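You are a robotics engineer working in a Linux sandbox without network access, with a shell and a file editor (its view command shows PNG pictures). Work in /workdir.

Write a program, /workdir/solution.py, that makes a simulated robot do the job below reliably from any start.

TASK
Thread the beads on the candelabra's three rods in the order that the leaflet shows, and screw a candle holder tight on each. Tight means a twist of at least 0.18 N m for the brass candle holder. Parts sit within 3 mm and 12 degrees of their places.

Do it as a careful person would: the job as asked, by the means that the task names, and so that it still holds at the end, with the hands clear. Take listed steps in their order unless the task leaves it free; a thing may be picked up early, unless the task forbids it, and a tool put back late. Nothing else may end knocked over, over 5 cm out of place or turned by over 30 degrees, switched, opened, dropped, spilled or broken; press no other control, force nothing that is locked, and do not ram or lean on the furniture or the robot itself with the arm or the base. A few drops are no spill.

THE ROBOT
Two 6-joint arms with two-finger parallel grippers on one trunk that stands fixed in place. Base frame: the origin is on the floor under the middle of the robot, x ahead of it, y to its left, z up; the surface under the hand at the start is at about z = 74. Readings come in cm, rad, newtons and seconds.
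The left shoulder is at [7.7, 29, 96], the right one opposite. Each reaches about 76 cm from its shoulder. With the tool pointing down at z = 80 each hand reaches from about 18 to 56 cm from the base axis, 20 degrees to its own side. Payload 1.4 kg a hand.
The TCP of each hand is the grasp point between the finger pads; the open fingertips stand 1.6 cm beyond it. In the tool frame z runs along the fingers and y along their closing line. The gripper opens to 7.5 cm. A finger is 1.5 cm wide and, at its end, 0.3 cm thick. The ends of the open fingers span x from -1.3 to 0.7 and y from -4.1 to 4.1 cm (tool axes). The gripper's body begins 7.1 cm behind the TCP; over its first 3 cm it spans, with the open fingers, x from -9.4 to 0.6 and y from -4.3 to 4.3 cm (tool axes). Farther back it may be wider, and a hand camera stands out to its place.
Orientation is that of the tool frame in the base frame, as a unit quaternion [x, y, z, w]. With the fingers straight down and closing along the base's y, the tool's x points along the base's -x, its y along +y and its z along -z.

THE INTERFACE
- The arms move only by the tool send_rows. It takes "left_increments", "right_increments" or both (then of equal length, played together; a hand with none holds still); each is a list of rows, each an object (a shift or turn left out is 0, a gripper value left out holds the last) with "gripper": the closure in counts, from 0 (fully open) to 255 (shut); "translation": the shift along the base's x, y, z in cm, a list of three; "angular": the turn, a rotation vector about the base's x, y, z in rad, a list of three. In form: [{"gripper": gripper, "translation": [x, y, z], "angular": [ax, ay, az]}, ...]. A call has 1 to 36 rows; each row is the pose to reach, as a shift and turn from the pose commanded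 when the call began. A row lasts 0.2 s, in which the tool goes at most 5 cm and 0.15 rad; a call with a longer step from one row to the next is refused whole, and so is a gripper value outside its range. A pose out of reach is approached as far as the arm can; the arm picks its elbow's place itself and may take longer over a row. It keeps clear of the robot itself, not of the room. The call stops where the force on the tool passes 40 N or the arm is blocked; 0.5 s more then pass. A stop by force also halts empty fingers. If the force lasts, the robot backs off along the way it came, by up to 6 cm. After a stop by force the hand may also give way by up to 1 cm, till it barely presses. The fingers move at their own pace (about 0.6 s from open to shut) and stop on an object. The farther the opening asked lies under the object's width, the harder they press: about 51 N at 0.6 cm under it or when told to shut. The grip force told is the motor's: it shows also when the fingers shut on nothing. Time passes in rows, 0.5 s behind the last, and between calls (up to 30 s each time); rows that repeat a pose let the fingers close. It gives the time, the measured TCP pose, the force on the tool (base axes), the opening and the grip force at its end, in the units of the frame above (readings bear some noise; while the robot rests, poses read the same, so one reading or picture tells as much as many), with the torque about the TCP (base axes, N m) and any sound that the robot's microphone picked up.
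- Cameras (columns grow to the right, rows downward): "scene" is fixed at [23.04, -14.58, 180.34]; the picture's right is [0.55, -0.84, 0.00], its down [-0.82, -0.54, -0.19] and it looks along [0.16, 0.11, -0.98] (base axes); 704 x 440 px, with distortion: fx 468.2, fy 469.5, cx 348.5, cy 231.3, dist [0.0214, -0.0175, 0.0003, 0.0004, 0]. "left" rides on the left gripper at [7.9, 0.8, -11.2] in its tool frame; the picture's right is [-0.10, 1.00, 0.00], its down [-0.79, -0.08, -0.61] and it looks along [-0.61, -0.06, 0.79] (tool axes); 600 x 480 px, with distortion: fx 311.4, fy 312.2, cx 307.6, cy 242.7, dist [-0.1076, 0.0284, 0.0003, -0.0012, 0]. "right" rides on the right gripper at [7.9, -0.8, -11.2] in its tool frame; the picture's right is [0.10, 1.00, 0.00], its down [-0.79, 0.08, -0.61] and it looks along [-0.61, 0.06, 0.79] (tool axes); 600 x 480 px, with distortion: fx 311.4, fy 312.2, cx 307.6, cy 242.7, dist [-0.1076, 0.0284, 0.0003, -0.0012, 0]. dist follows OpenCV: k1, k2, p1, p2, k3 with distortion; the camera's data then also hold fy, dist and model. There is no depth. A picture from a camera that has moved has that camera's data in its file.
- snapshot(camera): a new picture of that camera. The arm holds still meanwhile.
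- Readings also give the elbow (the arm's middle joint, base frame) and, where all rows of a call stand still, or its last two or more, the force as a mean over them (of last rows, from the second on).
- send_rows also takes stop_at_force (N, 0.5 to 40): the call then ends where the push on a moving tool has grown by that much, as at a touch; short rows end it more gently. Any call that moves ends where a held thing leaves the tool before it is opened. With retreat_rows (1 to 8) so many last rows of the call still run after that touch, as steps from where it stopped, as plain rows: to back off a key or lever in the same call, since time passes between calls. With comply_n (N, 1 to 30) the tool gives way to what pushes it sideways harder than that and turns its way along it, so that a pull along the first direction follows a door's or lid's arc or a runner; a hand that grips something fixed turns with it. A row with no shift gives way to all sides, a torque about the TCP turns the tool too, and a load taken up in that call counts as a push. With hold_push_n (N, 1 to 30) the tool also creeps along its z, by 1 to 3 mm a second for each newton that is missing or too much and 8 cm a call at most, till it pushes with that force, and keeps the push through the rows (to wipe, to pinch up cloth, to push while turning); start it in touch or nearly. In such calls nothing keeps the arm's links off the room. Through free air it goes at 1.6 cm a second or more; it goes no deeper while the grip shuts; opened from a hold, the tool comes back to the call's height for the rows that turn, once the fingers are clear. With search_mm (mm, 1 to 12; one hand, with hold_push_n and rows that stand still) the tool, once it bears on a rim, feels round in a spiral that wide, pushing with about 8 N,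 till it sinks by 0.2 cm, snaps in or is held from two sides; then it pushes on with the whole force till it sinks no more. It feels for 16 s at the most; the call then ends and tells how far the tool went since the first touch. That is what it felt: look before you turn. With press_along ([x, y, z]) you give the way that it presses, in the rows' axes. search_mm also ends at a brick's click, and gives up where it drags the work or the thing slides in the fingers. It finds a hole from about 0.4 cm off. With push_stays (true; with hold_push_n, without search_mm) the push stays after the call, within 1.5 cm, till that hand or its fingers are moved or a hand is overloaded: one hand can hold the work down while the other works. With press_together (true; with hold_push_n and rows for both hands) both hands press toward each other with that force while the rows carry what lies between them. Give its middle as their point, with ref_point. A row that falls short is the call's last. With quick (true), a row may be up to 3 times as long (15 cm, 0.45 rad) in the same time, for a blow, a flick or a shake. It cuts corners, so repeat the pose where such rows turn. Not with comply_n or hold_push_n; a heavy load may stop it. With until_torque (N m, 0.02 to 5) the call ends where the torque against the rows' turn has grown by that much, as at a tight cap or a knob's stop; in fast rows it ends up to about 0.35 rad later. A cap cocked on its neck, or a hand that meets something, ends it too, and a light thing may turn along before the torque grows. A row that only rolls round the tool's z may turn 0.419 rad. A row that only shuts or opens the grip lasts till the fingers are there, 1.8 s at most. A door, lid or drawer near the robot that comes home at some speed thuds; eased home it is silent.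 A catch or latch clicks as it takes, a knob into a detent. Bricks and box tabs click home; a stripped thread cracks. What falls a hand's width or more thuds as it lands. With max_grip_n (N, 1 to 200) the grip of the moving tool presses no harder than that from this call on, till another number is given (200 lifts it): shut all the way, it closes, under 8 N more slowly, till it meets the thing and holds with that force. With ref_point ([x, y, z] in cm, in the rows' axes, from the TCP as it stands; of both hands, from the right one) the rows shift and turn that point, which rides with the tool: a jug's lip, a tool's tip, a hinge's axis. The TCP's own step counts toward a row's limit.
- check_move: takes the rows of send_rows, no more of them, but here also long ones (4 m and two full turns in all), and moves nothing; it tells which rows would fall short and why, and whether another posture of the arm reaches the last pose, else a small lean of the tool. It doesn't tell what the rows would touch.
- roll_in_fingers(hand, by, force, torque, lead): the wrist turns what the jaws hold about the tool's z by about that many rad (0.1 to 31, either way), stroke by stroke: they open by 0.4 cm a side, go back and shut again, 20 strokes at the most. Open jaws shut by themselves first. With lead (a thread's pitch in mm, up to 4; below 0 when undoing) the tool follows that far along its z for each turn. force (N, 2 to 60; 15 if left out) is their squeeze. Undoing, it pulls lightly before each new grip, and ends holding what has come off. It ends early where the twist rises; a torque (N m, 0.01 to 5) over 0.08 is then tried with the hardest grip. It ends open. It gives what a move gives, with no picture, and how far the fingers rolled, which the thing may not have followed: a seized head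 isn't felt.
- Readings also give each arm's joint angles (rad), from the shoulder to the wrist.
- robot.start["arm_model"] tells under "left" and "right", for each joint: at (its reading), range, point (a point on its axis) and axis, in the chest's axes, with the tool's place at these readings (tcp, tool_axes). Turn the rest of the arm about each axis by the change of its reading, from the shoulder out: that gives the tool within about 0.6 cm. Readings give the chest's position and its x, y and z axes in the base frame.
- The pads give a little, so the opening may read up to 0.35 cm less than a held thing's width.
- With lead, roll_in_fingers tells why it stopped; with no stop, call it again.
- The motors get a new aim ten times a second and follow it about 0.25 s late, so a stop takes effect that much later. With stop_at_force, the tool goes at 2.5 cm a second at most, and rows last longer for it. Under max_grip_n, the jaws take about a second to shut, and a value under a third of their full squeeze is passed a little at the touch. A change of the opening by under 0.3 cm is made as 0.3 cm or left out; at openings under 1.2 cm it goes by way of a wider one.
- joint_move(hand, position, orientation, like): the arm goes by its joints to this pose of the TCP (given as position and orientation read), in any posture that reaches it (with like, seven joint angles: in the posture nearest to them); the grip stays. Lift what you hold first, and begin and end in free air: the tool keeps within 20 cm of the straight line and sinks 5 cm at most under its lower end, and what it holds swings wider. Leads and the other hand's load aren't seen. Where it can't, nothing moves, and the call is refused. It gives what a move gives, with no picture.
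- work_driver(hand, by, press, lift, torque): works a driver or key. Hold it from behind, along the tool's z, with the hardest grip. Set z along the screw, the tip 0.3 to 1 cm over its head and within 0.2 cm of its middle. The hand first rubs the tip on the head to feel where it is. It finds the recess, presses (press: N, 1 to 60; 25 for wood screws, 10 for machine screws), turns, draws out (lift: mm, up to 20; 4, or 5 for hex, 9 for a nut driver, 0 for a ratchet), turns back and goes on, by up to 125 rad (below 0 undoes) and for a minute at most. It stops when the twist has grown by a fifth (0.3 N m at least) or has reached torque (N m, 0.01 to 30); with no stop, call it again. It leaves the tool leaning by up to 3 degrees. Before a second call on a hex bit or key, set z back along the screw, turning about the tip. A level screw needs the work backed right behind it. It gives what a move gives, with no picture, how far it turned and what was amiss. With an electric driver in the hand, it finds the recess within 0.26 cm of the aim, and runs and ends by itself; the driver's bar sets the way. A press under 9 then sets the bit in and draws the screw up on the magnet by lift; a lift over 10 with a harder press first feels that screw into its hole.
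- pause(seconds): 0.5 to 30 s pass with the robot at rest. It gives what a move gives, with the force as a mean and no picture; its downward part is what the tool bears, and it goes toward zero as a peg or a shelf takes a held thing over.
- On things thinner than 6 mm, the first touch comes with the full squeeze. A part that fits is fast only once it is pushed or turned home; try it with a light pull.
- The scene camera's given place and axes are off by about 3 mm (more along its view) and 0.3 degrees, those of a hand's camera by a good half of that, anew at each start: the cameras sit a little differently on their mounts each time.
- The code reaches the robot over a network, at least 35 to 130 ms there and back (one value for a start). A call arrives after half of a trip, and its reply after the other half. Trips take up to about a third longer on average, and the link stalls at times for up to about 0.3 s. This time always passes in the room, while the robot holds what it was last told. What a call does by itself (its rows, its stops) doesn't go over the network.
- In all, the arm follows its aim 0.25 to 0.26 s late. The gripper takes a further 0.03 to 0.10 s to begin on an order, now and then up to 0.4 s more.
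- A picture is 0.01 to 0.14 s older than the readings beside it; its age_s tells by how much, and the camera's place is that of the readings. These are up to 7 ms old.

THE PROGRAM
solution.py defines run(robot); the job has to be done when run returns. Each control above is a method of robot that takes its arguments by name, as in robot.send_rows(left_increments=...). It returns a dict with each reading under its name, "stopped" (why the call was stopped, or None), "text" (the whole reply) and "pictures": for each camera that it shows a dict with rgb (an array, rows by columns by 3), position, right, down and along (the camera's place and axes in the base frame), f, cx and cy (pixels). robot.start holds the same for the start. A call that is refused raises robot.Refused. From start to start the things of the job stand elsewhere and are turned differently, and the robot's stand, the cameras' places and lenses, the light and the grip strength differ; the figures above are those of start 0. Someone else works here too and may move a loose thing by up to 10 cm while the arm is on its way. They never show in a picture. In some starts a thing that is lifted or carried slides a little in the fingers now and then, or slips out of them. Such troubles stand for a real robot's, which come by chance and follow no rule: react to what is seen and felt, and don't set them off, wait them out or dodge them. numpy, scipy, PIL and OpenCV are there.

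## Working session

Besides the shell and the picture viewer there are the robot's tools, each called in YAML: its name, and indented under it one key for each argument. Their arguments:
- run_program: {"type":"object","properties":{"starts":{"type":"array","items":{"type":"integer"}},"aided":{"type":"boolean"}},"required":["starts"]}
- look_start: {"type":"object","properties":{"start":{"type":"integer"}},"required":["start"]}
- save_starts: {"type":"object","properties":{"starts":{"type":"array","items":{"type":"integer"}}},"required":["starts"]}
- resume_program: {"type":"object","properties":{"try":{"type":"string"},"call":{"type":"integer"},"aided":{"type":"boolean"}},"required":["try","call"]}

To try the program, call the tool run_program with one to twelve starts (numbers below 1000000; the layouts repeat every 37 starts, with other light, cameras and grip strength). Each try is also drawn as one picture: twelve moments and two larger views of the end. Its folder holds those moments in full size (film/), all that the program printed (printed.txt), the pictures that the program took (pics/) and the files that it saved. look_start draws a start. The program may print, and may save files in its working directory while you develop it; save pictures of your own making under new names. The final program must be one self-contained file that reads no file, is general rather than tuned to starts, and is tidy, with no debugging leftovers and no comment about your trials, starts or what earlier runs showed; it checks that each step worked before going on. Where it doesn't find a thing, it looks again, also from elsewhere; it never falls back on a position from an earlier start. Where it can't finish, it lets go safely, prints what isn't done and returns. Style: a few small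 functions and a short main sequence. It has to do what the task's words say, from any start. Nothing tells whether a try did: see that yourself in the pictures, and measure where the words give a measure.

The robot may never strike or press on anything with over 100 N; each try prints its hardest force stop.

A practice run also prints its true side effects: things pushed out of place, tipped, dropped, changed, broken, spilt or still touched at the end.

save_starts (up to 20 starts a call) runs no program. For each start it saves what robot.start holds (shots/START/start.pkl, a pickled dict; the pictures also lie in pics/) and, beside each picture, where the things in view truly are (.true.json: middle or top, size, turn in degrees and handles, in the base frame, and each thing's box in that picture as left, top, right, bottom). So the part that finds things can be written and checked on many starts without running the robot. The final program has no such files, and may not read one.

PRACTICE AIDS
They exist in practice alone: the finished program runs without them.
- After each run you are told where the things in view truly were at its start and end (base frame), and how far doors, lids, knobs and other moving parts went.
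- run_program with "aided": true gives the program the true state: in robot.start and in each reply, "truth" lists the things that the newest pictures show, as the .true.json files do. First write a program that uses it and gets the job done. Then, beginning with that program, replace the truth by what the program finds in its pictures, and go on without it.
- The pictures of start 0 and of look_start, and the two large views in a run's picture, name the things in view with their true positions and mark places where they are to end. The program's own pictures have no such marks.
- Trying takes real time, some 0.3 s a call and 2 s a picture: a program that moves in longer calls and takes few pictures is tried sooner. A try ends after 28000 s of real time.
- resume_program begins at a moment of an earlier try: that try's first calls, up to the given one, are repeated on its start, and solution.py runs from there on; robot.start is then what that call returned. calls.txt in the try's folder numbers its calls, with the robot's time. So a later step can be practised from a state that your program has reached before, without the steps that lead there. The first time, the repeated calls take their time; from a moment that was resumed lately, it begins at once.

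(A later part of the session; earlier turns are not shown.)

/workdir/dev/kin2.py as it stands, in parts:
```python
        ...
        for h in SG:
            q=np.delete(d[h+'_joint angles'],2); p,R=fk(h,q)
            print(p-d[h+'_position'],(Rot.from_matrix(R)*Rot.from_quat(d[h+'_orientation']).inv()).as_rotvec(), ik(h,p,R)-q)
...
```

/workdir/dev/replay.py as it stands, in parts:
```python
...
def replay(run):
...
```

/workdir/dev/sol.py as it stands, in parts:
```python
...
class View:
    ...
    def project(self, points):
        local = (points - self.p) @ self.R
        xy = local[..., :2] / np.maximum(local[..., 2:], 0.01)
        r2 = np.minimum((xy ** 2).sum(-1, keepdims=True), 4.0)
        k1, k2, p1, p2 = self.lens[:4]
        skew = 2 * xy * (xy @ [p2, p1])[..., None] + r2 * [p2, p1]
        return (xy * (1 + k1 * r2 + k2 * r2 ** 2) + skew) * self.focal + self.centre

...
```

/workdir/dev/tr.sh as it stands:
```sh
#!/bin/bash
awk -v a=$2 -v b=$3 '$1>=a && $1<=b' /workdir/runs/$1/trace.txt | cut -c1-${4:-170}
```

```bash
cd /workdir; grep -n "done t=" runs/020_start0/trace.txt | cut -c1-100; grep -n "swing\|tighten\|grip" runs/020_start0/trace.txt | tail -70 | cut -c1-170
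```

```text
3:  68  done t=96 real=120 stand [47.5 -1.5 77.1] 9.7
23:  94  done t=125 real=168 stand [47.69 -1.87 77.03] 9.7
43: 127  done t=160 real=220 stand [47.65 -1.59 77.05] 9.7
63: 157  done t=192 real=276 stand [47.68 -1.5  76.97] 10.0
83: 190  done t=227 real=339 stand [47.63 -1.87 76.93] 9.6
103: 224  done t=261 real=393 stand [47.65 -1.55 76.94] 10.0
123: 259  done t=295 real=459 stand [47.63 -1.52 77.02] 10.0
143: 293  done t=330 real=528 stand [47.59 -1.6  77.11] 9.6
163: 325  done t=362 real=579 stand [47.75 -1.73 76.99] 9.8
183: 361  done t=396 real=627 stand [47.66 -1.86 77.05] 9.6
203: 395  done t=429 real=685 stand [47.76 -1.75 77.02] 9.8
223: 433  done t=466 real=748 stand [47.46 -1.58 77.03] 10.1
243: 468  done t=500 real=813 stand [47.65 -1.68 77.05] 9.6
263: 502  done t=533 real=867 stand [47.52 -1.66 77.16] 9.6
283: 537  done t=564 real=911 stand [47.7  -1.62 76.94] 9.9
303: 566  done t=595 real=967 stand [47.6  -1.97 76.92] 9.7
323: 600  done t=629 real=1030 stand [47.79 -1.9  76.97] 9.8
343: 629  done t=658 real=1086 stand [47.79 -1.63 76.92] 10.1
363: 663   done t=697 real=1171 stand [47.56 -1.82 77.12] 10.2
401: 754  done t=915 real=2142 stand [47.56 -1.82 77.12] 10.2
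421: 790   done t=953 real=2243 stand [47.49 -1.59 77.03] 10.2
459: 878  done t=1171 real=3303 stand [47.49 -1.59 77.03] 10.2
479: 912   done t=1204 real=3414 stand [47.32 -1.65 76.81] 9.4
519:1003  done t=1430 real=4472 stand [47.32 -1.65 76.81] 9.4
427: 803    grip 2.48
428: 804    swing 0.12 False  turned -1.56 real 2379 [-0.12, -0.22, 0.08] [-4.0, -2.1, -0.9]
429: 807    grip 2.48
430: 808    swing 0.12 False  turned -1.56 real 2437 [0.06, 0.0, 0.14] [-7.8, -6.3, -2.9]
431: 813    grip 2.51
432: 814    swing 0.12 False  turned -1.56 real 2507 [-0.04, -0.31, 0.02] [-1.4, -0.6, -0.3]
433: 818    grip 2.51
434: 819    swing 0.12 False  turned -1.56 real 2574 [-0.03, -0.28, 0.03] [-3.2, -1.3, -1.1]
435: 822    grip 2.49
436: 823    swing 0.12 False  turned -1.56 real 2638 [-0.11, 0.06, 0.1] [5.0, 2.8, 2.1]
437: 827    grip 2.51
438: 828    swing 0.12 False  turned -1.57 real 2700 [0.02, -0.11, 0.04] [5.5, 3.0, 2.4]
439: 833    grip 2.51
440: 834    swing 0.12 False  turned -1.55 real 2767 [-0.17, 0.18, 0.01] [-1.6, -1.4, -1.2]
441: 837    grip 2.51
442: 838    swing 0.12 False  turned -1.55 real 2826 [-0.3, 0.19, -0.01] [-2.5, -1.3, -1.2]
443: 841    grip 2.49
444: 842    swing 0.12 False  turned -1.56 real 2885 [0.1, 0.14, 0.1] [4.3, 1.3, 0.4]
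445: 845    grip 2.51
446: 846    swing 0.12 False  turned -1.56 real 2947 [-0.14, -0.15, 0.09] [4.9, 3.6, 1.1]
447: 851    grip 2.51
448: 852    swing 0.12 False  turned -1.56 real 3011 [-0.16, -0.19, 0.09] [-6.1, -4.6, -2.3]
449: 855    grip 2.51
450: 856    swing 0.12 False  turned -1.56 real 3077 [-0.29, 0.19, 0.03] [-2.3, -2.2, -0.5]
451: 861    grip 2.51
452: 862    swing 0.12 False  turned -1.56 real 3136 [0.04, -0.24, 0.07] [-4.0, -2.6, -1.2]
453: 865    grip 2.51
454: 866    swing 0.12 False  turned -1.56 real 3204 [-0.05, -0.08, 0.07] [-4.4, -3.9, -1.7]
455: 869    grip 2.51
456: 870    swing 0.12 True stopped in row 4 ( turned -0.24 real 3231 [0.1, 0.15, -0.05] [-0.8, -1.7, -1.1]
457: 874    grip 2.49
458: 876    swing 0.25 True stopped in row 12  turned -0.30 real 3298 [0.08, 0.16, -0.04] [0.1, -0.9, 0.5]
464: 885     grip 2.52
480: 912   tighten 1
483: 919    grip 2.51
484: 920    swing 0.12 False  turned -1.57 real 3476 [0.06, 0.06, 0.06] [-0.9, -4.0, -0.8]
485: 924    grip 2.51
486: 925    swing 0.12 False  turned -1.57 real 3527 [0.22, 0.0, 0.1] [-5.9, -9.5, -2.2]
487: 929    grip 2.51
488: 930    swing 0.12 False  turned -1.57 real 3600 [0.04, -0.1, 0.06] [-2.0, -4.3, -1.9]
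489: 933    grip 2.51
490: 934    swing 0.12 False  turned -1.56 real 3662 [-0.06, -0.22, 0.04] [-2.2, -5.0, -2.7]
491: 938    grip 2.51
492: 939    swing 0.12 False  turned -1.57 real 3723 [0.33, -0.26, 0.04] [-7.0, -9.7, -4.5]
493: 944    grip 2.51
494: 945    swing 0.12 False  turned -1.58 real 3790 [0.1, -0.27, -0.03] [-2.8, -4.2, -2.2]
495: 948    grip 2.51
496: 949    swing 0.12 False  turned -1.57 real 3841 [0.28, 0.12, 0.12] [-4.9, -10.5, -3.0]
497: 952    grip 2.48
498: 953    swing 0.12 False  turned -1.58 real 3897 [0.22, -0.23, 0.06] [-4.7, -8.6, -4.5]
499: 957    grip 2.51
500: 958    swing 0.12 False  turned -1.58 real 3949 [0.16, -0.25, 0.0] [-2.9, -6.0, -2.7]
501: 961    grip 2.51
502: 962    swing 0.12 False  turned -1.57 real 4011 [0.04, 0.16, 0.05] [-1.6, -4.6, -1.5]
503: 966    grip 2.51
504: 967    swing 0.12 False  turned -1.57 real 4070 [0.22, -0.19, 0.09] [-7.3, -9.3, -3.8]
505: 970    grip 2.51
506: 971    swing 0.12 False  turned -1.57 real 4136 [0.23, -0.14, 0.12] [-5.6, -10.0, -3.3]
507: 975    grip 2.51
508: 976    swing 0.12 False  turned -1.57 real 4201 [0.2, -0.24, 0.1] [-6.7, -9.0, -4.7]
509: 979    grip 2.49
510: 980    swing 0.12 False  turned -1.58 real 4269 [0.19, -0.28, 0.06] [-4.9, -7.7, -2.5]
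511: 984    grip 2.51
512: 985    swing 0.12 False  turned -1.57 real 4328 [-0.08, 0.07, 0.04] [2.1, 0.8, 0.3]
513: 988    grip 2.51
514: 989    swing 0.12 False  turned -1.57 real 4391 [0.3, -0.19, 0.2] [-5.9, -9.2, -3.7]
515: 994    grip 2.51
516: 995    swing 0.12 True stopped in row 3 ( turned -0.17 real 4424 [0.19, 0.03, -0.02] [-2.3, -1.9, 0.3]
517: 999    grip 2.48
518:1001    swing 0.25 True stopped in row 9 ( turned -0.21 real 4468 [0.12, -0.04, -0.05] [-1.2, 0.3, -0.4]
```

View /workdir/runs/020_start0/film.png

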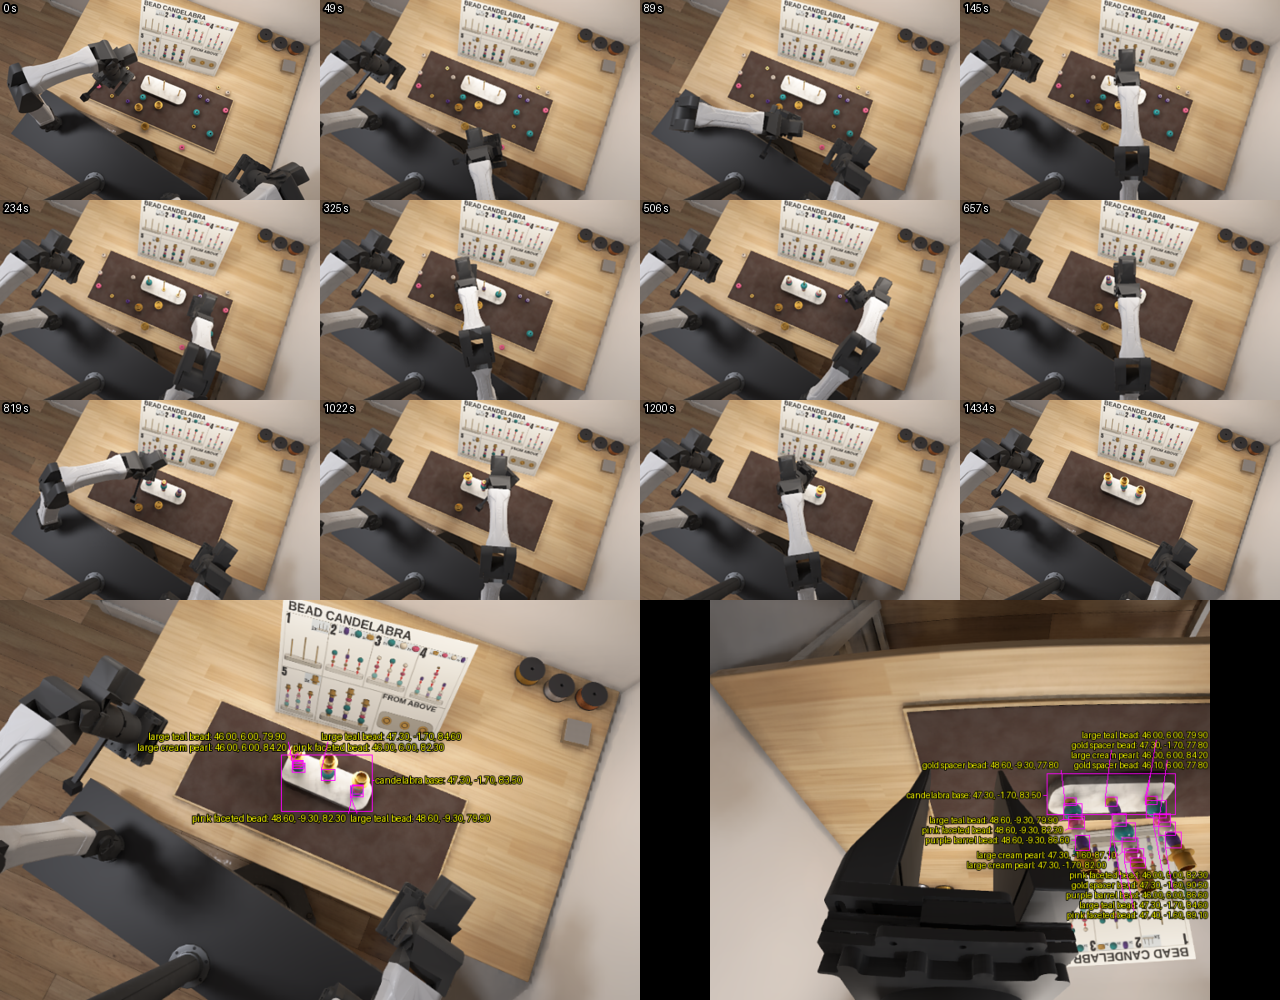

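```bash
cd /workdir; dev/tr.sh 020_start7 0 70; dev/tr.sh 020_start7 565 760 150
```

```text
   1  survey
  68  stock [3, 4, 3, 3, 4, 3] stand [37.   5.  77.1] 11.2 cand@[ 38.34 -32.88  75.98]/59
  68  done t=90 real=112 stand [37.   5.  77.1] 11.2
  68   advance gold 0
  68    pick l gold@[38.14 20.91 75.65]/0 h-52/l17 0
 569     feel_down 1.09 of 1.00, off [-0.    0.02] F [0.3, 0.5, 0.5]
 570     fit pink* 0.82  [-0.2  -0.01  1.35] moved [-0.02 -0.01  0.03] turn 0.3
 570     fit stand 0.80 [0.8 0.8] [37.25  4.99 76.92] moved [ 0.01  0.03 -0.03] turn 0.1
 576     fit stand 0.75 [0.75 0.75] [37.27  4.91 76.84] moved [ 0.02 -0.08 -0.08] turn 0.1
 576     fit pink 0.89  [37.06  5.07 88.97] moved [-0.14  0.11  0.1 ] turn 2.0
 576    is_on True
 576  done t=612 real=1017 stand [37.27  4.91 76.84] 10.7
 576   advance gold 1
 576    pick l gold@[17.25 15.59 75.65]/0 h0/l-17 0
 578     fit gold 0.00 [0.1 0.1] [17.25 15.59 75.65] moved [0. 0. 0.] turn 0.0
 578     !! TROUBLE a gold spacer is not where it was seen
 578   recover gold 1
 579    inspect gold@[17.25 15.59 75.65]/0
 587    stock [0, 0, 0, 0, 1, 3] stand [37.27  4.91 76.84] 10.7 cand@[ 38.34 -32.88  75.98]/59
 587   advance gold 1
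 587    pick l gold@[17.19 15.86 75.65]/0 h0/l-17 0
 589     fit gold 0.00 [0.09 0.08] [17.19 15.86 75.65] moved [0. 0. 0.] turn 0.0
 589     !! TROUBLE a gold spacer is not where it was seen
 589   recover gold 1
 590    inspect gold@[17.19 15.86 75.65]/0
 598    stock [0, 0, 0, 0, 1, 3] stand [37.27  4.91 76.84] 10.7 cand@[ 38.34 -32.88  75.98]/59
 598   advance gold 1
 598    pick l gold@[17.13 15.8  75.65]/0 h0/l-17 0
 600     fit gold 0.00 [0.06 0.08] [17.13 15.8  75.65] moved [0. 0. 0.] turn 0.0
 600     !! TROUBLE a gold spacer is not where it was seen
 600   recover gold 1
 601    inspect gold@[17.13 15.8  75.65]/0
 609    stock [0, 0, 0, 0, 1, 3] stand [37.27  4.91 76.84] 10.7 cand@[ 38.34 -32.88  75.98]/59
 609   advance gold 1
 609    pick l gold@[17.12 15.78 75.65]/0 h0/l-17 0
 611     fit gold 0.00 [0.05 0.09] [17.12 15.78 75.65] moved [0. 0. 0.] turn 0.0
 611     !! TROUBLE a gold spacer is not where it was seen
 611   recover gold 1
 612    inspect gold@[17.12 15.78 75.65]/0
 620    stock [0, 0, 0, 0, 1, 3] stand [37.27  4.91 76.84] 10.7 cand@[ 38.34 -32.88  75.98]/59
 620   advance gold 1
 620    pick l gold@[17.18 15.79 75.65]/0 h0/l-17 0
 622     fit gold 0.00 [0.1 0.1] [17.18 15.79 75.65] moved [0. 0. 0.] turn 0.0
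 622     !! TROUBLE a gold spacer is not where it was seen
 622   recover gold 1
 623    inspect gold@[17.18 15.79 75.65]/0
 631    stock [0, 0, 0, 0, 1, 3] stand [37.27  4.91 76.84] 10.7 cand@[ 38.34 -32.88  75.98]/59
 631   advance gold 1
 631    pick l gold@[17.15 15.81 75.65]/0 h0/l-17 0
 633     fit gold 0.00 [0.06 0.09] [17.15 15.81 75.65] moved [0. 0. 0.] turn 0.0
 633     !! TROUBLE a gold spacer is not where it was seen
 633   recover gold 1
 634    inspect gold@[17.15 15.81 75.65]/0
 642    stock [0, 0, 0, 0, 1, 3] stand [37.27  4.91 76.84] 10.7 cand@[ 38.34 -32.88  75.98]/59
 642   advance gold 1
 642    pick l gold@[17.16 15.84 75.65]/0 h0/l-17 0
 644     fit gold 0.00 [0.08 0.08] [17.16 15.84 75.65] moved [0. 0. 0.] turn 0.0
 644     !! TROUBLE a gold spacer is not where it was seen
 644   recover gold 1
 645    inspect gold@[17.16 15.84 75.65]/0
 653    stock [0, 0, 0, 0, 1, 3] stand [37.27  4.91 76.84] 10.7 gold@[17.17 15.86 76.02]/37 cand@[ 38.34 -32.88  75.98]/59
 653   advance gold 1
 653    pick l gold@[17.17 15.86 76.02]/37 h0/l-17 0
 655     fit gold 0.00 [0.05 0.08] [17.17 15.86 76.02] moved [0. 0. 0.] turn 0.0
 655     !! TROUBLE a gold spacer is not where it was seen
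 655   recover gold 1
 656    inspect gold@[17.17 15.86 76.02]/37
 664    stock [0, 0, 0, 0, 1, 3] stand [37.27  4.91 76.84] 10.7 cand@[ 38.34 -32.88  75.98]/59
 664   advance gold 1
 664    pick l gold@[17.14 15.78 75.65]/0 h0/l-17 0
 666     fit gold 0.00 [0.11 0.09] [17.14 15.78 75.65] moved [0. 0. 0.] turn 0.0
 666     !! TROUBLE a gold spacer is not where it was seen
 666   recover gold 1
 667    inspect gold@[17.14 15.78 75.65]/0
 675    stock [0, 0, 0, 0, 1, 3] stand [37.27  4.91 76.84] 10.7 cand@[ 38.34 -32.88  75.98]/59
 675   advance gold 1
 675    pick l gold@[17.18 15.85 75.65]/0 h0/l-17 0
 677     fit gold 0.00 [0.09 0.09] [17.18 15.85 75.65] moved [0. 0. 0.] turn 0.0
 677     !! TROUBLE a gold spacer is not where it was seen
 677   recover gold 1
 678    inspect gold@[17.18 15.85 75.65]/0
 686    stock [0, 0, 0, 0, 1, 3] stand [37.27  4.91 76.84] 10.7 cand@[ 38.34 -32.88  75.98]/59
 686   advance gold 1
 686    pick l gold@[17.15 15.81 75.65]/0 h0/l-17 0
 688     fit gold 0.00 [0.1 0.1] [17.15 15.81 75.65] moved [0. 0. 0.] turn 0.0
 688     !! TROUBLE a gold spacer is not where it was seen
 688   recover gold 1
 689    inspect gold@[17.15 15.81 75.65]/0
 697    stock [0, 0, 0, 0, 1, 3] stand [37.27  4.91 76.84] 10.7 gold@[17.15 15.82 75.98]/29 cand@[ 38.34 -32.88  75.98]/59
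 697   advance gold 1
 697    pick r gold@[17.15 15.82 75.98]/29 h-7/l-27 0
 700     fit gold 0.64 [0.64 0.64] [17.1  15.68 75.97] moved [-0.05 -0.14 -0.  ] turn 0.5
 701     !! TROUBLE the right arm stopped: right hand out of reach, approached as far as the arm can
 701   recover gold 1
 702    inspect gold@[17.1  15.68 75.97]/30
 711    stock [0, 0, 0, 0, 1, 3] stand [37.27  4.91 76.84] 10.7 gold@[17.16 15.85 75.98]/30 cand@[ 38.34 -32.88  75.98]/59
 711   advance gold 1
 711    pick l gold@[17.16 15.85 75.98]/30 h0/l-17 0
 713     fit gold 0.00 [0.07 0.08] [17.16 15.85 75.98] moved [0. 0. 0.] turn 0.0
 713     !! TROUBLE a gold spacer is not where it was seen
 713   recover gold 1
 714    inspect gold@[17.16 15.85 75.98]/30
 722    stock [0, 0, 0, 0, 1, 3] stand [37.27  4.91 76.84] 10.7 cand@[ 38.34 -32.88  75.98]/59
 722   advance gold 1
 722    pick l gold@[17.16 15.78 75.65]/0 h0/l-17 0
 724     fit gold 0.00 [0.09 0.09] [17.16 15.78 75.65] moved [0. 0. 0.] turn 0.0
 724     !! TROUBLE a gold spacer is not where it was seen
 724   recover gold 1
 725    inspect gold@[17.16 15.78 75.65]/0
 733    stock [0, 0, 0, 0, 1, 3] stand [37.27  4.91 76.84] 10.7 cand@[ 38.34 -32.88  75.98]/59
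 733   advance gold 1
 733    pick l gold@[17.13 15.73 75.65]/0 h0/l-17 0
 735     fit gold 0.00 [0.06 0.09] [17.13 15.73 75.65] moved [0. 0. 0.] turn 0.0
 735     !! TROUBLE a gold spacer is not where it was seen
 735   recover gold 1
 736    inspect gold@[17.13 15.73 75.65]/0
 744    stock [0, 0, 0, 0, 1, 3] stand [37.27  4.91 76.84] 10.7 cand@[ 38.34 -32.88  75.98]/59
 744   advance gold 1
 744    pick l gold@[17.19 15.78 75.65]/0 h0/l-17 0
 746     fit gold 0.00 [0.09 0.09] [17.19 15.78 75.65] moved [0. 0. 0.] turn 0.0
 746     !! TROUBLE a gold spacer is not where it was seen
```

```bash
cd /workdir; dev/tr.sh 020_start14 0 72; dev/tr.sh 020_start14 370 660 140
```

```text
   1  survey
  68  stock [3, 4, 3, 3, 4, 3] stand [50.  18.5 77.1] 12.8 cand@[30.98  6.62 76.03]/52 gold@[67.56 -7.94 74.81]/22 pink@[27.11 49.93 75.29]/59
  68  done t=96 real=114 stand [50.  18.5 77.1] 12.8
  68   advance gold 0
  68    pick l gold@[57.22 28.38 75.65]/0 h-7/l17 0
  70     fit gold 0.91  [57.24 28.26 75.65] moved [ 0.02 -0.12 -0.  ] turn 0.1
  72     fit gold 0.85  [57.17 28.32 75.63] moved [-0.07  0.06 -0.01] turn 0.2
 372     feel_down 1.16 of 1.00, off [ 0.03 -0.04] F [1.1, -0.6, 1.8]
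 373     fit pear* 0.79 [0.79 0.79] [-0.41  0.01  1.25] moved [-0.01  0.01  0.02] turn 0.1
 373     fit stand 0.91  [50.2  18.54 76.87] moved [-0.07 -0.01 -0.01] turn 0.0
 379     fit stand 0.92  [50.23 18.45 76.9 ] moved [ 0.03 -0.08  0.04] turn 0.0
 379     fit pear 0.87  [50.2  18.51 81.83] moved [-0.02  0.03  0.  ] turn 0.1
 379    is_on True
 379  done t=435 real=733 stand [50.23 18.45 76.9 ] 12.7
 379   advance pear 2
 379    pick l pear@[54.89 48.18 75.07]/0 h14/l22 0
 381     fit pear 0.00 [0.32 0.34] [54.89 48.18 75.07] moved [0. 0. 0.] turn 0.0
 381     !! TROUBLE a pearl is not where it was seen
 381   recover pear 2
 381    inspect pear@[54.89 48.18 75.07]/0
 389    stock [1, 1, 2, 1, 1, 3] stand [50.23 18.45 76.9 ] 12.7 cand@[30.98  6.62 76.03]/52 gold@[67.56 -7.94 74.81]/22 pink@[27.11 49.93 75
 391     fit stand 0.79 [0.12 0.84] [51.28 18.26 77.  ] moved [ 1.05 -0.19  0.09] turn 0.3
 391     fit pear 0.00 [0.23 0.23] [52.93 10.68 84.16] moved [0. 0. 0.] turn 0.0
 393     fit stand 0.00 [0.13 0.39] [51.28 18.26 77.  ] moved [0. 0. 0.] turn 0.0
 393     !! TROUBLE the candelabra is not where it was seen
 393   recover pear 2
 393    survey
 443    stock [1, 2, 2, 1, 1, 3] stand [50.  18.5 77.1] 14.1 pink@[27.11 50.19 75.29]/59 cand@[31.03  6.63 76.03]/52
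 443    done t=531 real=839 stand [50.  18.5 77.1] 14.1
 443   advance pear 2
 443    pick l pear@[57.05 47.53 75.07]/0 h-7/l27 0
 445     fit pear 0.00 [0.12 0.13] [57.05 47.53 75.07] moved [0. 0. 0.] turn 0.0
 445     !! TROUBLE a pearl is not where it was seen
 445   recover pear 2
 445    inspect pear@[57.05 47.53 75.07]/0
 453    stock [1, 1, 2, 1, 1, 3] stand [50.  18.5 77.1] 14.1 pink@[27.11 50.19 75.29]/59 cand@[31.03  6.63 76.03]/52
 455     fit stand 0.85  [50.   18.54 76.94] moved [ 0.    0.04 -0.16] turn 0.3
 455     fit pear 0.00 [0.25 0.25] [51.72 10.95 84.08] moved [0. 0. 0.] turn 0.0
 457     fit stand 0.87  [50.17 18.71 76.9 ] moved [ 0.17  0.18 -0.04] turn 0.2
 457     fit pear 0.00 [0.22 0.22] [51.9  11.14 84.05] moved [0. 0. 0.] turn 0.0
 459     fit stand 0.83  [50.19 18.69 76.83] moved [ 0.02 -0.02 -0.07] turn 0.2
 459     fit pear 0.00 [0.22 0.22] [51.94 11.13 83.99] moved [0. 0. 0.] turn 0.0
 459    is_on False
 459    survey
 509    stock [1, 2, 2, 1, 1, 3] stand [50.  18.5 77.1] 13.8 cand@[31.02  6.68 76.03]/52 pink@[27.03 49.87 75.29]/59 pear@[49.4  55.38 75.2 
 509    done t=628 real=934 stand [50.  18.5 77.1] 13.8
 509   advance pear 2
 509    pick l pear@[54.79 48.08 75.07]/0 h37/l27 0
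 511     fit pear 0.43 [0.42 0.48] [54.38 47.83 75.07] moved [-0.41 -0.26 -0.  ] turn 0.0
 513     fit pear 0.49 [0.49 0.46] [54.23 47.69 75.06] moved [-0.15 -0.13 -0.01] turn 0.0
 519     grip 0.00
 519     !! TROUBLE the fingers missed a pearl
 519   recover pear 2
 521    inspect pear@[54.23 47.69 75.06]/0
 529    stock [1, 2, 2, 1, 1, 3] stand [50.  18.5 77.1] 13.8 cand@[31.02  6.68 76.03]/52 pink@[27.03 49.87 75.29]/59 pear@[49.4  55.38 75.2 
 529   advance pear 2
 529    pick l pear@[55.72 49.15 75.07]/0 h14/l42 0
 531     fit pear 0.00 [0.21 0.42] [55.72 49.15 75.07] moved [0. 0. 0.] turn 0.0
 531     !! TROUBLE a pearl is not where it was seen
 531   recover pear 2
 531    inspect pear@[55.72 49.15 75.07]/0
 539    stock [1, 1, 2, 1, 1, 3] stand [50.  18.5 77.1] 13.8 cand@[31.02  6.68 76.03]/52 pink@[27.03 49.87 75.29]/59 pear@[49.4  55.38 75.2 
 541     fit stand 0.00 [0.13 0.37] [50.  18.5 77.1] moved [0. 0. 0.] turn 0.0
 541     !! TROUBLE the candelabra is not where it was seen
 541   recover pear 2
 541    survey
 591    stock [1, 2, 2, 1, 1, 3] stand [50.  18.5 77.1] 13.8 pink@[27.07 50.09 75.23]/52 cand@[31.05  6.66 75.98]/59 pear@[49.71 55.46 75.2 
 591    done t=753 real=1052 stand [50.  18.5 77.1] 13.8
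 591   advance pear 2
 591    pick l pear@[55.21 49.21 75.07]/0 h-29/l27 0
 593     fit pear 0.00 [0.19 0.45] [55.21 49.21 75.07] moved [0. 0. 0.] turn 0.0
 593     !! TROUBLE a pearl is not where it was seen
 593   recover pear 2
 593    inspect pear@[55.21 49.21 75.07]/0
 601    stock [1, 2, 2, 1, 1, 3] stand [50.  18.5 77.1] 13.8 pink@[27.07 50.09 75.23]/52 cand@[31.05  6.66 75.98]/59 pear@[49.71 55.46 75.2 
 601   advance pear 2
 601    pick l pear@[55.96 49.48 75.07]/0 h59/l22 0
 603     fit pear 0.67 [0.31 0.72] [55.78 49.05 75.06] moved [-0.17 -0.43 -0.01] turn 0.0
 605     fit pear 0.41 [0.41 0.43] [55.59 48.86 75.06] moved [-0.19 -0.19 -0.  ] turn 0.0
 611     grip 0.00
 611     !! TROUBLE the fingers missed a pearl
 611   recover pear 2
 613    inspect pear@[55.59 48.86 75.06]/0
 621    stock [1, 2, 2, 1, 1, 3] stand [50.  18.5 77.1] 13.8 pink@[27.07 50.09 75.23]/52 cand@[31.05  6.66 75.98]/59 pear@[49.71 55.46 75.2 
 621   advance pear 2
 621    pick l pear@[53.64 53.97 75.07]/0 h7/l22 0
 623     fit pear 0.54 [0.54 0.53] [53.57 53.92 75.07] moved [-0.07 -0.05 -0.  ] turn 0.0
 625     fit pear 0.52 [0.52 0.53] [53.26 53.82 75.06] moved [-0.31 -0.1  -0.  ] turn 0.0
 627     grip 2.18
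 629     fit pear* 0.00 [0.39 0.42] [-0.1  -0.    0.84] moved [0. 0. 0.] turn 0.0
 629    thread l 2 h-14/l22
 631     fit pear* 0.67 [0.67 0.54] [-0.6   0.05  1.4 ] moved [-0.5   0.05  0.56] turn 0.0
 631     fit stand 0.93  [50.2  18.52 76.95] moved [ 0.2   0.02 -0.15] turn 0.3
 633     fit pear* 0.69 [0.69 0.65] [-0.77  0.01  1.69] moved [-0.17  0.01  0.29] turn 0.1
 633     fit stand 0.92  [50.19 18.6  76.93] moved [-0.01  0.08 -0.02] turn 0.1
 638     fit pear* 0.81  [-0.86  0.    1.87] moved [-0.09  0.    0.18] turn 0.0
 638     fit stand 0.90  [50.21 18.63 77.  ] moved [0.03 0.03 0.07] turn 0.0
 649     feel_down 1.22 of 1.00, off [ 0.11 -0.06] F [-2.8, 0.8, -0.1]
 650     fit pear* 0.82  [-0.91 -0.01  1.95] moved [-0.05 -0.01  0.08] turn 0.0
 650     fit stand 0.89  [50.12 18.62 76.9 ] moved [-0.09 -0.01 -0.11] turn 0.1
 655     fit stand 0.91  [50.17 18.59 77.  ] moved [ 0.05 -0.04  0.1 ] turn 0.1
 655     fit pear 0.87  [51.9  10.98 84.18] moved [-0.02 -0.03  0.03] turn 0.0
 655    is_on True
 655  done t=826 real=1139 stand [50.17 18.59 77.  ] 13.0
 655   advance teal 1
 655    pick l teal@[62.28 -1.01 76.6 ]/0 h-7/l42 0
 657     fit teal 0.00 [0.3  0.38] [62.28 -1.01 76.6 ] moved [0. 0. 0.] turn 0.0
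 657     !! TROUBLE a teal bead is not where it was seen
 657   recover teal 1
 657    inspect teal@[62.28 -1.01 76.6 ]/0
```

```bash
cd /workdir; cat dev/show.py; cat dev/replay.py; ls runs/020_start7/pics | sed -n '1,3p'; python3 dev/show.py 020_start7 578 700 582 584; cp pics/a.png pics/b.png; python3 dev/show.py 020_start14 381 391 393 511 513 657
```

```text
"""show.py run n1 n2 ... : pictures of those calls with the fitted outlines"""
import sys,pickle,glob,os,cv2,numpy as np
def files(run):
    L=pickle.load(open(f'/workdir/runs/{run}/log.pkl','rb')); out={}
    F={c:sorted(glob.glob(f'/workdir/runs/{run}/pics/*_{c}.png'),key=lambda f:int(os.path.basename(f).split('_')[0])) for c in('left','right')}
    for c in F:
        es=[e for e in L if c in e['r']['pictures']]
        if len(F[c])<len(es): es=es[1:]
        for e,f in zip(es,F[c]): out[e['n']]=f
    return L,out
def draw(run,n,cache={},crop=None,scale=1):
    if run not in cache: cache[run]=files(run)[1],pickle.load(open(f'/workdir/runs/{run}/fits.pkl','rb'))
    F,fits=cache[run]; n=max(k for k in F if k<n); im=cv2.imread(F[n]); x0,y0,w,h=crop or (0,0,600,400)
    im=cv2.resize(im[y0:y0+h,x0:x0+w],None,fx=scale,fy=scale,interpolation=cv2.INTER_CUBIC); t='%s %d'%(run.split('_')[1],n+1)
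    for f in fits:
        if f['n']==n:
            t+=' %s %.2f'%(f['name'],f['r'])
            for u,g in zip(f['u'],f['good']): cv2.circle(im,tuple((((u-(x0,y0)+.5)*scale-.5)*16).round().astype(int).tolist()),6,(0,255,0) if g else (0,0,255),-1,cv2.LINE_AA,4)
    cv2.putText(im,t,(3,14),0,.5,(255,255,0),1); return im
if __name__=='__main__':
    ims=[]; crop=None; scale=1; cols=2
    for a in sys.argv[1:]:
        if a=='z': crop,scale,cols=(225,130,160,130),2.5,4
        elif 'start' in a: run=a
        else: ims.append(draw(run,int(a),crop=crop,scale=scale))
    while len(ims)%cols: ims.append(ims[0]*0)
    cv2.imwrite('/workdir/pics/a.png',np.vstack([np.hstack(ims[i:i+cols]) for i in range(0,len(ims),cols)]))
from data import *
import show,wrap
def replay(run):
    L,F=show.files(run); r=Dummy(); r.start=L[0]['r']; job=Job(r)
    wrap.restore(sol,job,sorted(glob.glob(f'/workdir/runs/{run}/state_*.pkl'))[0])
    fits=pickle.load(open(f'/workdir/runs/{run}/fits.pkl','rb')); arms={a.hand:a for a in job.arms}
    def view(n):
        (c,p),=L[n]['r']['pictures'].items(); a=arms[c]
        a.read(next(e['r'] for e in L[n::-1] if c+'_position' in e['r']))
        v=View(a,dict(p,rgb=cv2.imread(F[n])[...,::-1].copy())); v.truth=L[n]['r'].get('truth'); v.n=n; v.pose=a.pose; return v
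    return job,L,fits,view
KN={k.name[:4]:k for k in KINDS}
def calls(run,a,b,hand):
    job,L,fits,view=replay(run); arm=[x for x in job.arms if x.hand[0]==hand][0]; h=arm.hand
    for e in L[a:b]:
        r=e['r']
        if h+'_position' not in r or e['name']=='snapshot': print(e['n']+1,e['name']); continue
        arm.read(r); rows=e['kw'].get(h+'_increments',[{}])
        print(e['n']+1,len(rows),np.round(rows[-1].get('translation',0),2),rows[0].get('gripper',''),'p',arm.pose[0].round(2),'F',r[h+'_ft_force'],r[h+'_wrist_torque'],'w',r[h+'_gripper_width'],r[h+'_grasp_force'],(r['stopped'] or '')[:70])
if __name__=='__main__': calls(sys.argv[1],int(sys.argv[2])-1,int(sys.argv[3]),sys.argv[4])
000_left.json
000_left.png
000_right.json
```

View /workdir/pics/b.png

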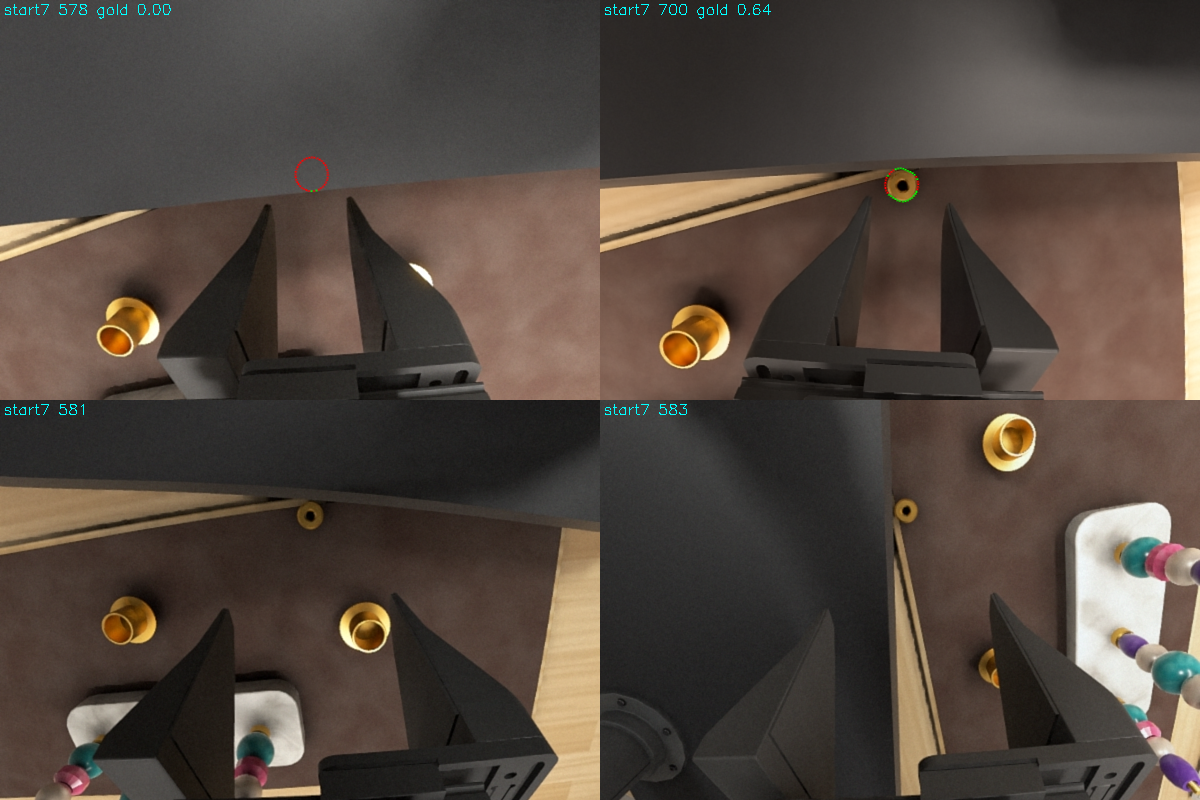

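View /workdir/pics/a.png

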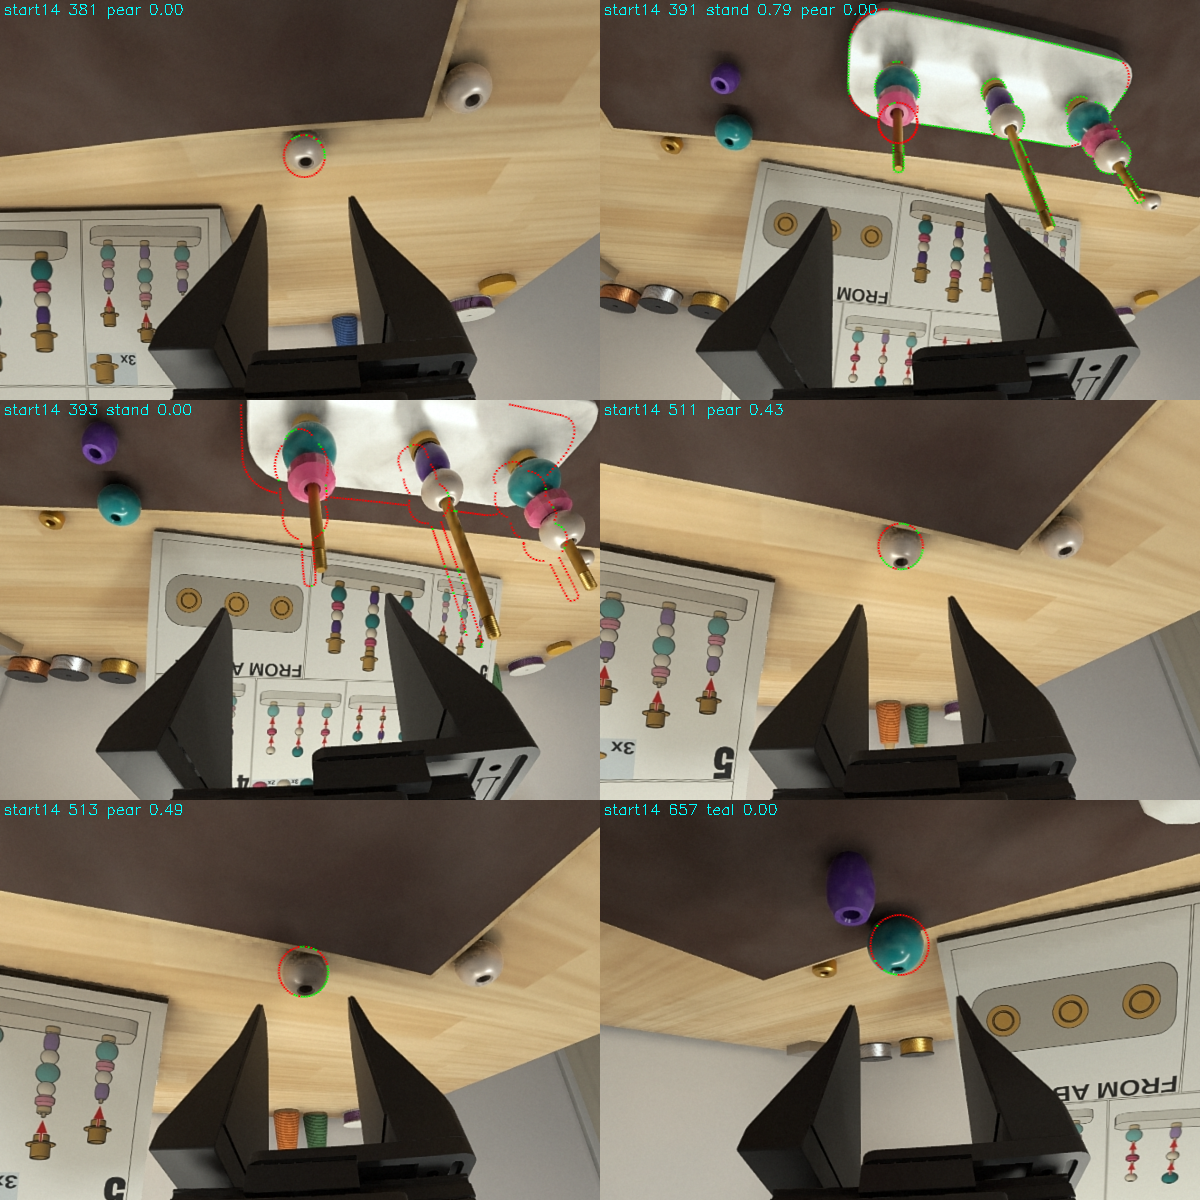

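```bash
cd /workdir/dev; cat data.py | head -30; cat > t1.py <<'E'
from replay import *
np.set_printoptions(precision=2,suppress=True,linewidth=200)
job,L,fits,view=replay('020_start14')
print([a.errors for a in job.arms])
for n in (379,381,391,393,445,455,457,459,511,513,541,623,625,657):
    v=view(n-1); (c,p),=L[n-1]['r']['pictures'].items(); r=L[n-2]['r']; a=v.arm
    print(n,c,'pic',v.reading,'prev',a.reading-v.reading,'age',p.get('age_s'),'rows',len(L[n-2]['kw'].get(c+'_increments',[])),'J',r[c+'_joint angles'], r['time_s'],L[n-3]['r'].get('time_s'))
print(L[390]['r'].keys())
E
python3 t1.py; python3 replay.py 020_start14 509 520 l
```

```text
import pickle,glob,os,cv2,numpy as np,sys
sys.path.insert(0,'/workdir/dev')
import sol
from sol import *
np.set_printoptions(precision=3,suppress=True,linewidth=200)
def readlog(d): return pickle.load(open(f'/workdir/runs/{d}/log.pkl','rb'))
class Dummy: pass
def load(run):
    L=readlog(run); r=Dummy(); r.start=L[0]['r']; arms={h:Arm(r,h) for h in SIDE}; V=[]
    F={c:sorted(glob.glob(f'/workdir/runs/{run}/pics/*_{c}.png'),key=lambda f:int(os.path.basename(f).split('_')[0])) for c in('left','right','scene')}
    n={c:sum(c in e['r']['pictures'] for e in L) for c in F}
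    last=None
    for e in L:
        if 'time_s' in e['r']: last=e['r']
        for c,p in e['r']['pictures'].items():
            if e['name']=='start' and len(F[c])<n[c]: continue
            f=F[c].pop(0)
            if c=='scene' or e['name']=='start': continue
            v=View(arms[c],dict(p,rgb=cv2.imread(f)[...,::-1].copy())); v.truth=e['r'].get('truth'); v.file=f; v.n=e['n']; v.last=last; V.append(v)
    return arms,V,L
def sheet(ims,cols,name,scale=1):
    h,w=ims[0].shape[:2]
    ims=[cv2.resize(i,(w,h)) if i.shape[:2]!=(h,w) else i for i in ims]
    while len(ims)%cols: ims.append(np.zeros_like(ims[0]))
    m=np.vstack([np.hstack(ims[i:i+cols]) for i in range(0,len(ims),cols)])
    if scale!=1: m=cv2.resize(m,None,fx=scale,fy=scale,interpolation=cv2.INTER_CUBIC if scale>1 else cv2.INTER_AREA)
    cv2.imwrite('/workdir/pics/'+name+'.png',m[...,::-1])
def kind(n): return [k for k in ('teal','pearl','purple','pink','gold','base','holder',n) if k in n][0]
RUNS=sorted([os.path.basename(d) for d in glob.glob('/workdir/runs/01[56]_*')],key=lambda r:int(r.split('start')[1]))
def calibrated(run):
[array([-0.  ,  0.  ,  0.01,  0.09,  0.  ,  0.03, -0.02, -0.01, -0.25, -0.  , -0.01,  0.02,  0.28, -0.11]), array([-0.  ,  0.01,  0.01,  0.06,  0.03,  0.04,  0.02,  0.01,  0.06, -0.  , -0.01, -0.1 ,  0.02, -0.01])]
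379 left pic [-0.28  0.5   1.09  0.95  0.01 -0.01] prev [ 0. -0. -0.  0. -0.  0.] age 0.044 rows 1 J [0.274, 0.497, 0.0, 1.33, 0.948, 1.576, -0.007] 435.0 433.9
381 left pic [ 0.38  0.74  1.22  0.44 -0.04 -0.14] prev [ 0.  0. -0.  0. -0.  0.] age 0.018 rows 14 J [-0.382, 0.745, 0.0, 1.452, 0.445, 1.527, -0.143] 439.7 None
391 left pic [-0.42  0.85  0.54  1.23  0.21  0.85] prev [-0. -0.  0. -0. -0.  0.] age 0.046 rows 13 J [0.415, 0.845, 0.0, 0.785, 1.227, 1.782, 0.85] 454.1 None
393 left pic [-0.47  0.72  0.87  0.91  0.37  0.84] prev [ 0. -0.  0. -0. -0. -0.] age 0.037 rows 2 J [0.473, 0.717, 0.0, 1.112, 0.913, 1.944, 0.838] 455.5 None
445 left pic [ 0.4   0.79  1.17  0.42 -0.23 -0.51] prev [ 0.  0. -0.  0. -0.  0.] age 0.044 rows 15 J [-0.398, 0.791, 0.0, 1.408, 0.419, 1.344, -0.508] 536.5 None
455 left pic [-0.55  0.16  1.74  0.15  0.31  0.29] prev [ 0. -0.  0. -0. -0.  0.] age 0.033 rows 12 J [0.55, 0.159, 0.0, 1.983, 0.15, 1.876, 0.295] 550.8 None
457 left pic [-0.46  0.15  1.54  0.51  0.08  0.09] prev [ 0.   -0.    0.   -0.   -0.01 -0.  ] age 0.039 rows 3 J [0.457, 0.15, 0.0, 1.78, 0.511, 1.646, 0.091] 552.4 None
459 left pic [-0.39  0.46  1.14  0.76 -0.11 -0.28] prev [ 0.  0. -0.  0. -0.  0.] age 0.046 rows 4 J [0.386, 0.464, 0.0, 1.381, 0.763, 1.454, -0.276] 554.1 None
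511 left pic [0.34 0.71 1.32 0.31 0.15 0.24] prev [-0.  0. -0.  0. -0. -0.] age 0.044 rows 25 J [-0.342, 0.712, 0.0, 1.559, 0.307, 1.716, 0.243] 636.0 None
513 left pic [0.34 0.76 1.34 0.22 0.15 0.25] prev [ 0.  0. -0.  0. -0.  0.] age 0.047 rows 2 J [-0.344, 0.761, 0.0, 1.578, 0.225, 1.719, 0.253] 637.2 None
541 left pic [-0.4   0.87  0.57  1.16  0.19  0.73] prev [ 0. -0.  0. -0. -0.  0.] age 0.039 rows 14 J [0.398, 0.864, 0.0, 0.817, 1.161, 1.758, 0.735] 673.9 None
623 left pic [ 0.51  0.83  1.08  0.52 -0.13 -0.38] prev [ 0.  0. -0.  0. -0. -0.] age 0.048 rows 3 J [-0.511, 0.831, 0.0, 1.312, 0.525, 1.435, -0.386] 794.6 None
625 left pic [ 0.51  0.87  1.11  0.44 -0.13 -0.38] prev [ 0.  0. -0.  0. -0.  0.] age 0.019 rows 2 J [-0.51, 0.866, 0.0, 1.344, 0.443, 1.436, -0.384] 795.8 None
657 left pic [-0.6   0.98  0.88  0.25  0.31  0.32] prev [ 0. -0.  0. -0. -0.  0.] age 0.023 rows 7 J [0.597, 0.977, 0.0, 1.117, 0.251, 1.878, 0.325] 828.2 None
dict_keys(['stopped', 'text', 'taken', 'truth', 'pictures'])
509 snapshot
510 25 [17.14 66.68 -0.38] 119 p [53.83 47.48 80.37] F [5.5, 1.0, 0.2] [-0.04, 0.09, -0.01] w 4.0 0.0 
511 snapshot
512 2 [ 0.27  0.15 -2.79]  p [54.2  47.72 78.11] F [1.9, -0.2, 1.6] [-0.04, 0.09, 0.01] w 4.0 0.0 
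513 snapshot
514 2 [ 0.07  0.03 -2.31]  p [54.29 47.65 76.19] F [3.3, 1.2, 2.8] [-0.04, 0.19, 0.02] w 4.0 0.4 
515 1 [-0.02  0.09 -0.39]  p [54.19 47.8  76.09] F [-5.3, -3.4, 3.9] [0.03, 0.05, 0.12] w 4.0 0.3 
516 1 [ 0.08 -0.08 -0.28]  p [54.28 47.56 76.05] F [-9.7, -3.3, 6.2] [0.06, 0.08, -0.01] w 4.0 0.0 
517 1 [-0.02  0.18 -0.23]  p [54.23 47.72 76.04] F [-3.8, -1.4, 5.5] [-0.01, 0.12, 0.06] w 4.0 0.4 
518 1 [ 0.04  0.01 -0.21]  p [54.23 47.79 76.  ] F [-2.0, -1.2, 7.7] [0.03, 0.26, 0.06] w 4.0 0.0 
519 2 [-0. -0. -0.] 255 p [54.79 48.25 76.65] F [-4.5, -1.3, 8.1] [0.04, 0.2, 0.02] w 0.0 44.1 
520 1 [-0. -0. -0.] 211 p [54.83 48.23 76.59] F [-5.0, -2.7, 7.8] [0.02, 0.09, 0.05] w 1.3 0.7 
```

```bash
cd /workdir/dev; cat > t1.py <<'E'
from replay import *
np.set_printoptions(precision=2,suppress=True,linewidth=200)
job,L,fits,view=replay('020_start14')
print(L[390]['r']['truth'][:2]); print(L[390]['r']['text'][:600])
for n in (379,381,391,393,445,455,511,513,541,623,625,657):
    v=view(n-1); out=[]
    for t in v.truth:
        if 'base' in t['name']: continue
        b=t.get('box'); 
        out.append((t['name'][:10],t['middle'],b,v.project(np.array(t['middle']))))
    print(n,out[:2])
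E
python3 t1.py | cut -c1-700; sed -n 1,40p t_rel.py
```

```text
[{'name': 'candelabra base', 'centre': [50.1, 18.6, 83.5], 'size': [23.0, 8.4, 16.7], 'yaw': -77.0, 'tilt': 0, 'foot_top_z': [75.1, 91.8]}, {'name': 'gold spacer bead', 'centre': [48.3, 26.2, 77.8], 'size': [1.9, 1.9, 1.1], 'yaw': -22.0, 'tilt': 0, 'foot_top_z': [77.3, 78.4]}]
taken
from replay import *
S={}
for run in sys.argv[1:]:
    job,L,fits,view=replay(run)
    for f,g in zip(fits,fits[1:]):
        if f['hand'] and g['name']=='stand' and f['n']==g['n']:
            p,R=f['pose']; b=p+R@f['p']; tips=g['p']+Stand.TIPS@g['R'].T; rod=norm(tips-b).argmin(); d=b-tips[rod]
            if norm(d[:2])>1 or d[2]<KN[f['name']].top: continue
            T=L[f['n']]['r']['truth']; base=[u for u in T if 'base' in u['name']]; m=[u for u in T if norm(u['centre']-b)<1.5 and 'base' not in u['name']]
            if not base or not m: continue
            y=about(2,(base[0]['yaw']+90)*DEG); tt=np.r_[base[0]['centre'][:2],77.2]+Stand.TIPS@y.T; dt=m[0]['centre']-tt[norm(tt-b).argmin()]
            fw=unit(-R[:,0]*[1,1,0]); e=d-dt; S.setdefault(f['name'],[]).append([e@fw,e@np.cross(UP,fw),e[2]])
for k,s in S.items(): print(k,len(s),np.mean(s,0),np.std(s,0),np.abs(s).max(0))Traceback (most recent call last):
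  File "/workdir/dev/t1.py", line 10, in <module>
    out.append((t['name'][:10],t['middle'],b,v.project(np.array(t['middle']))))
                               ~^^^^^^^^^^
KeyError: 'middle'
```

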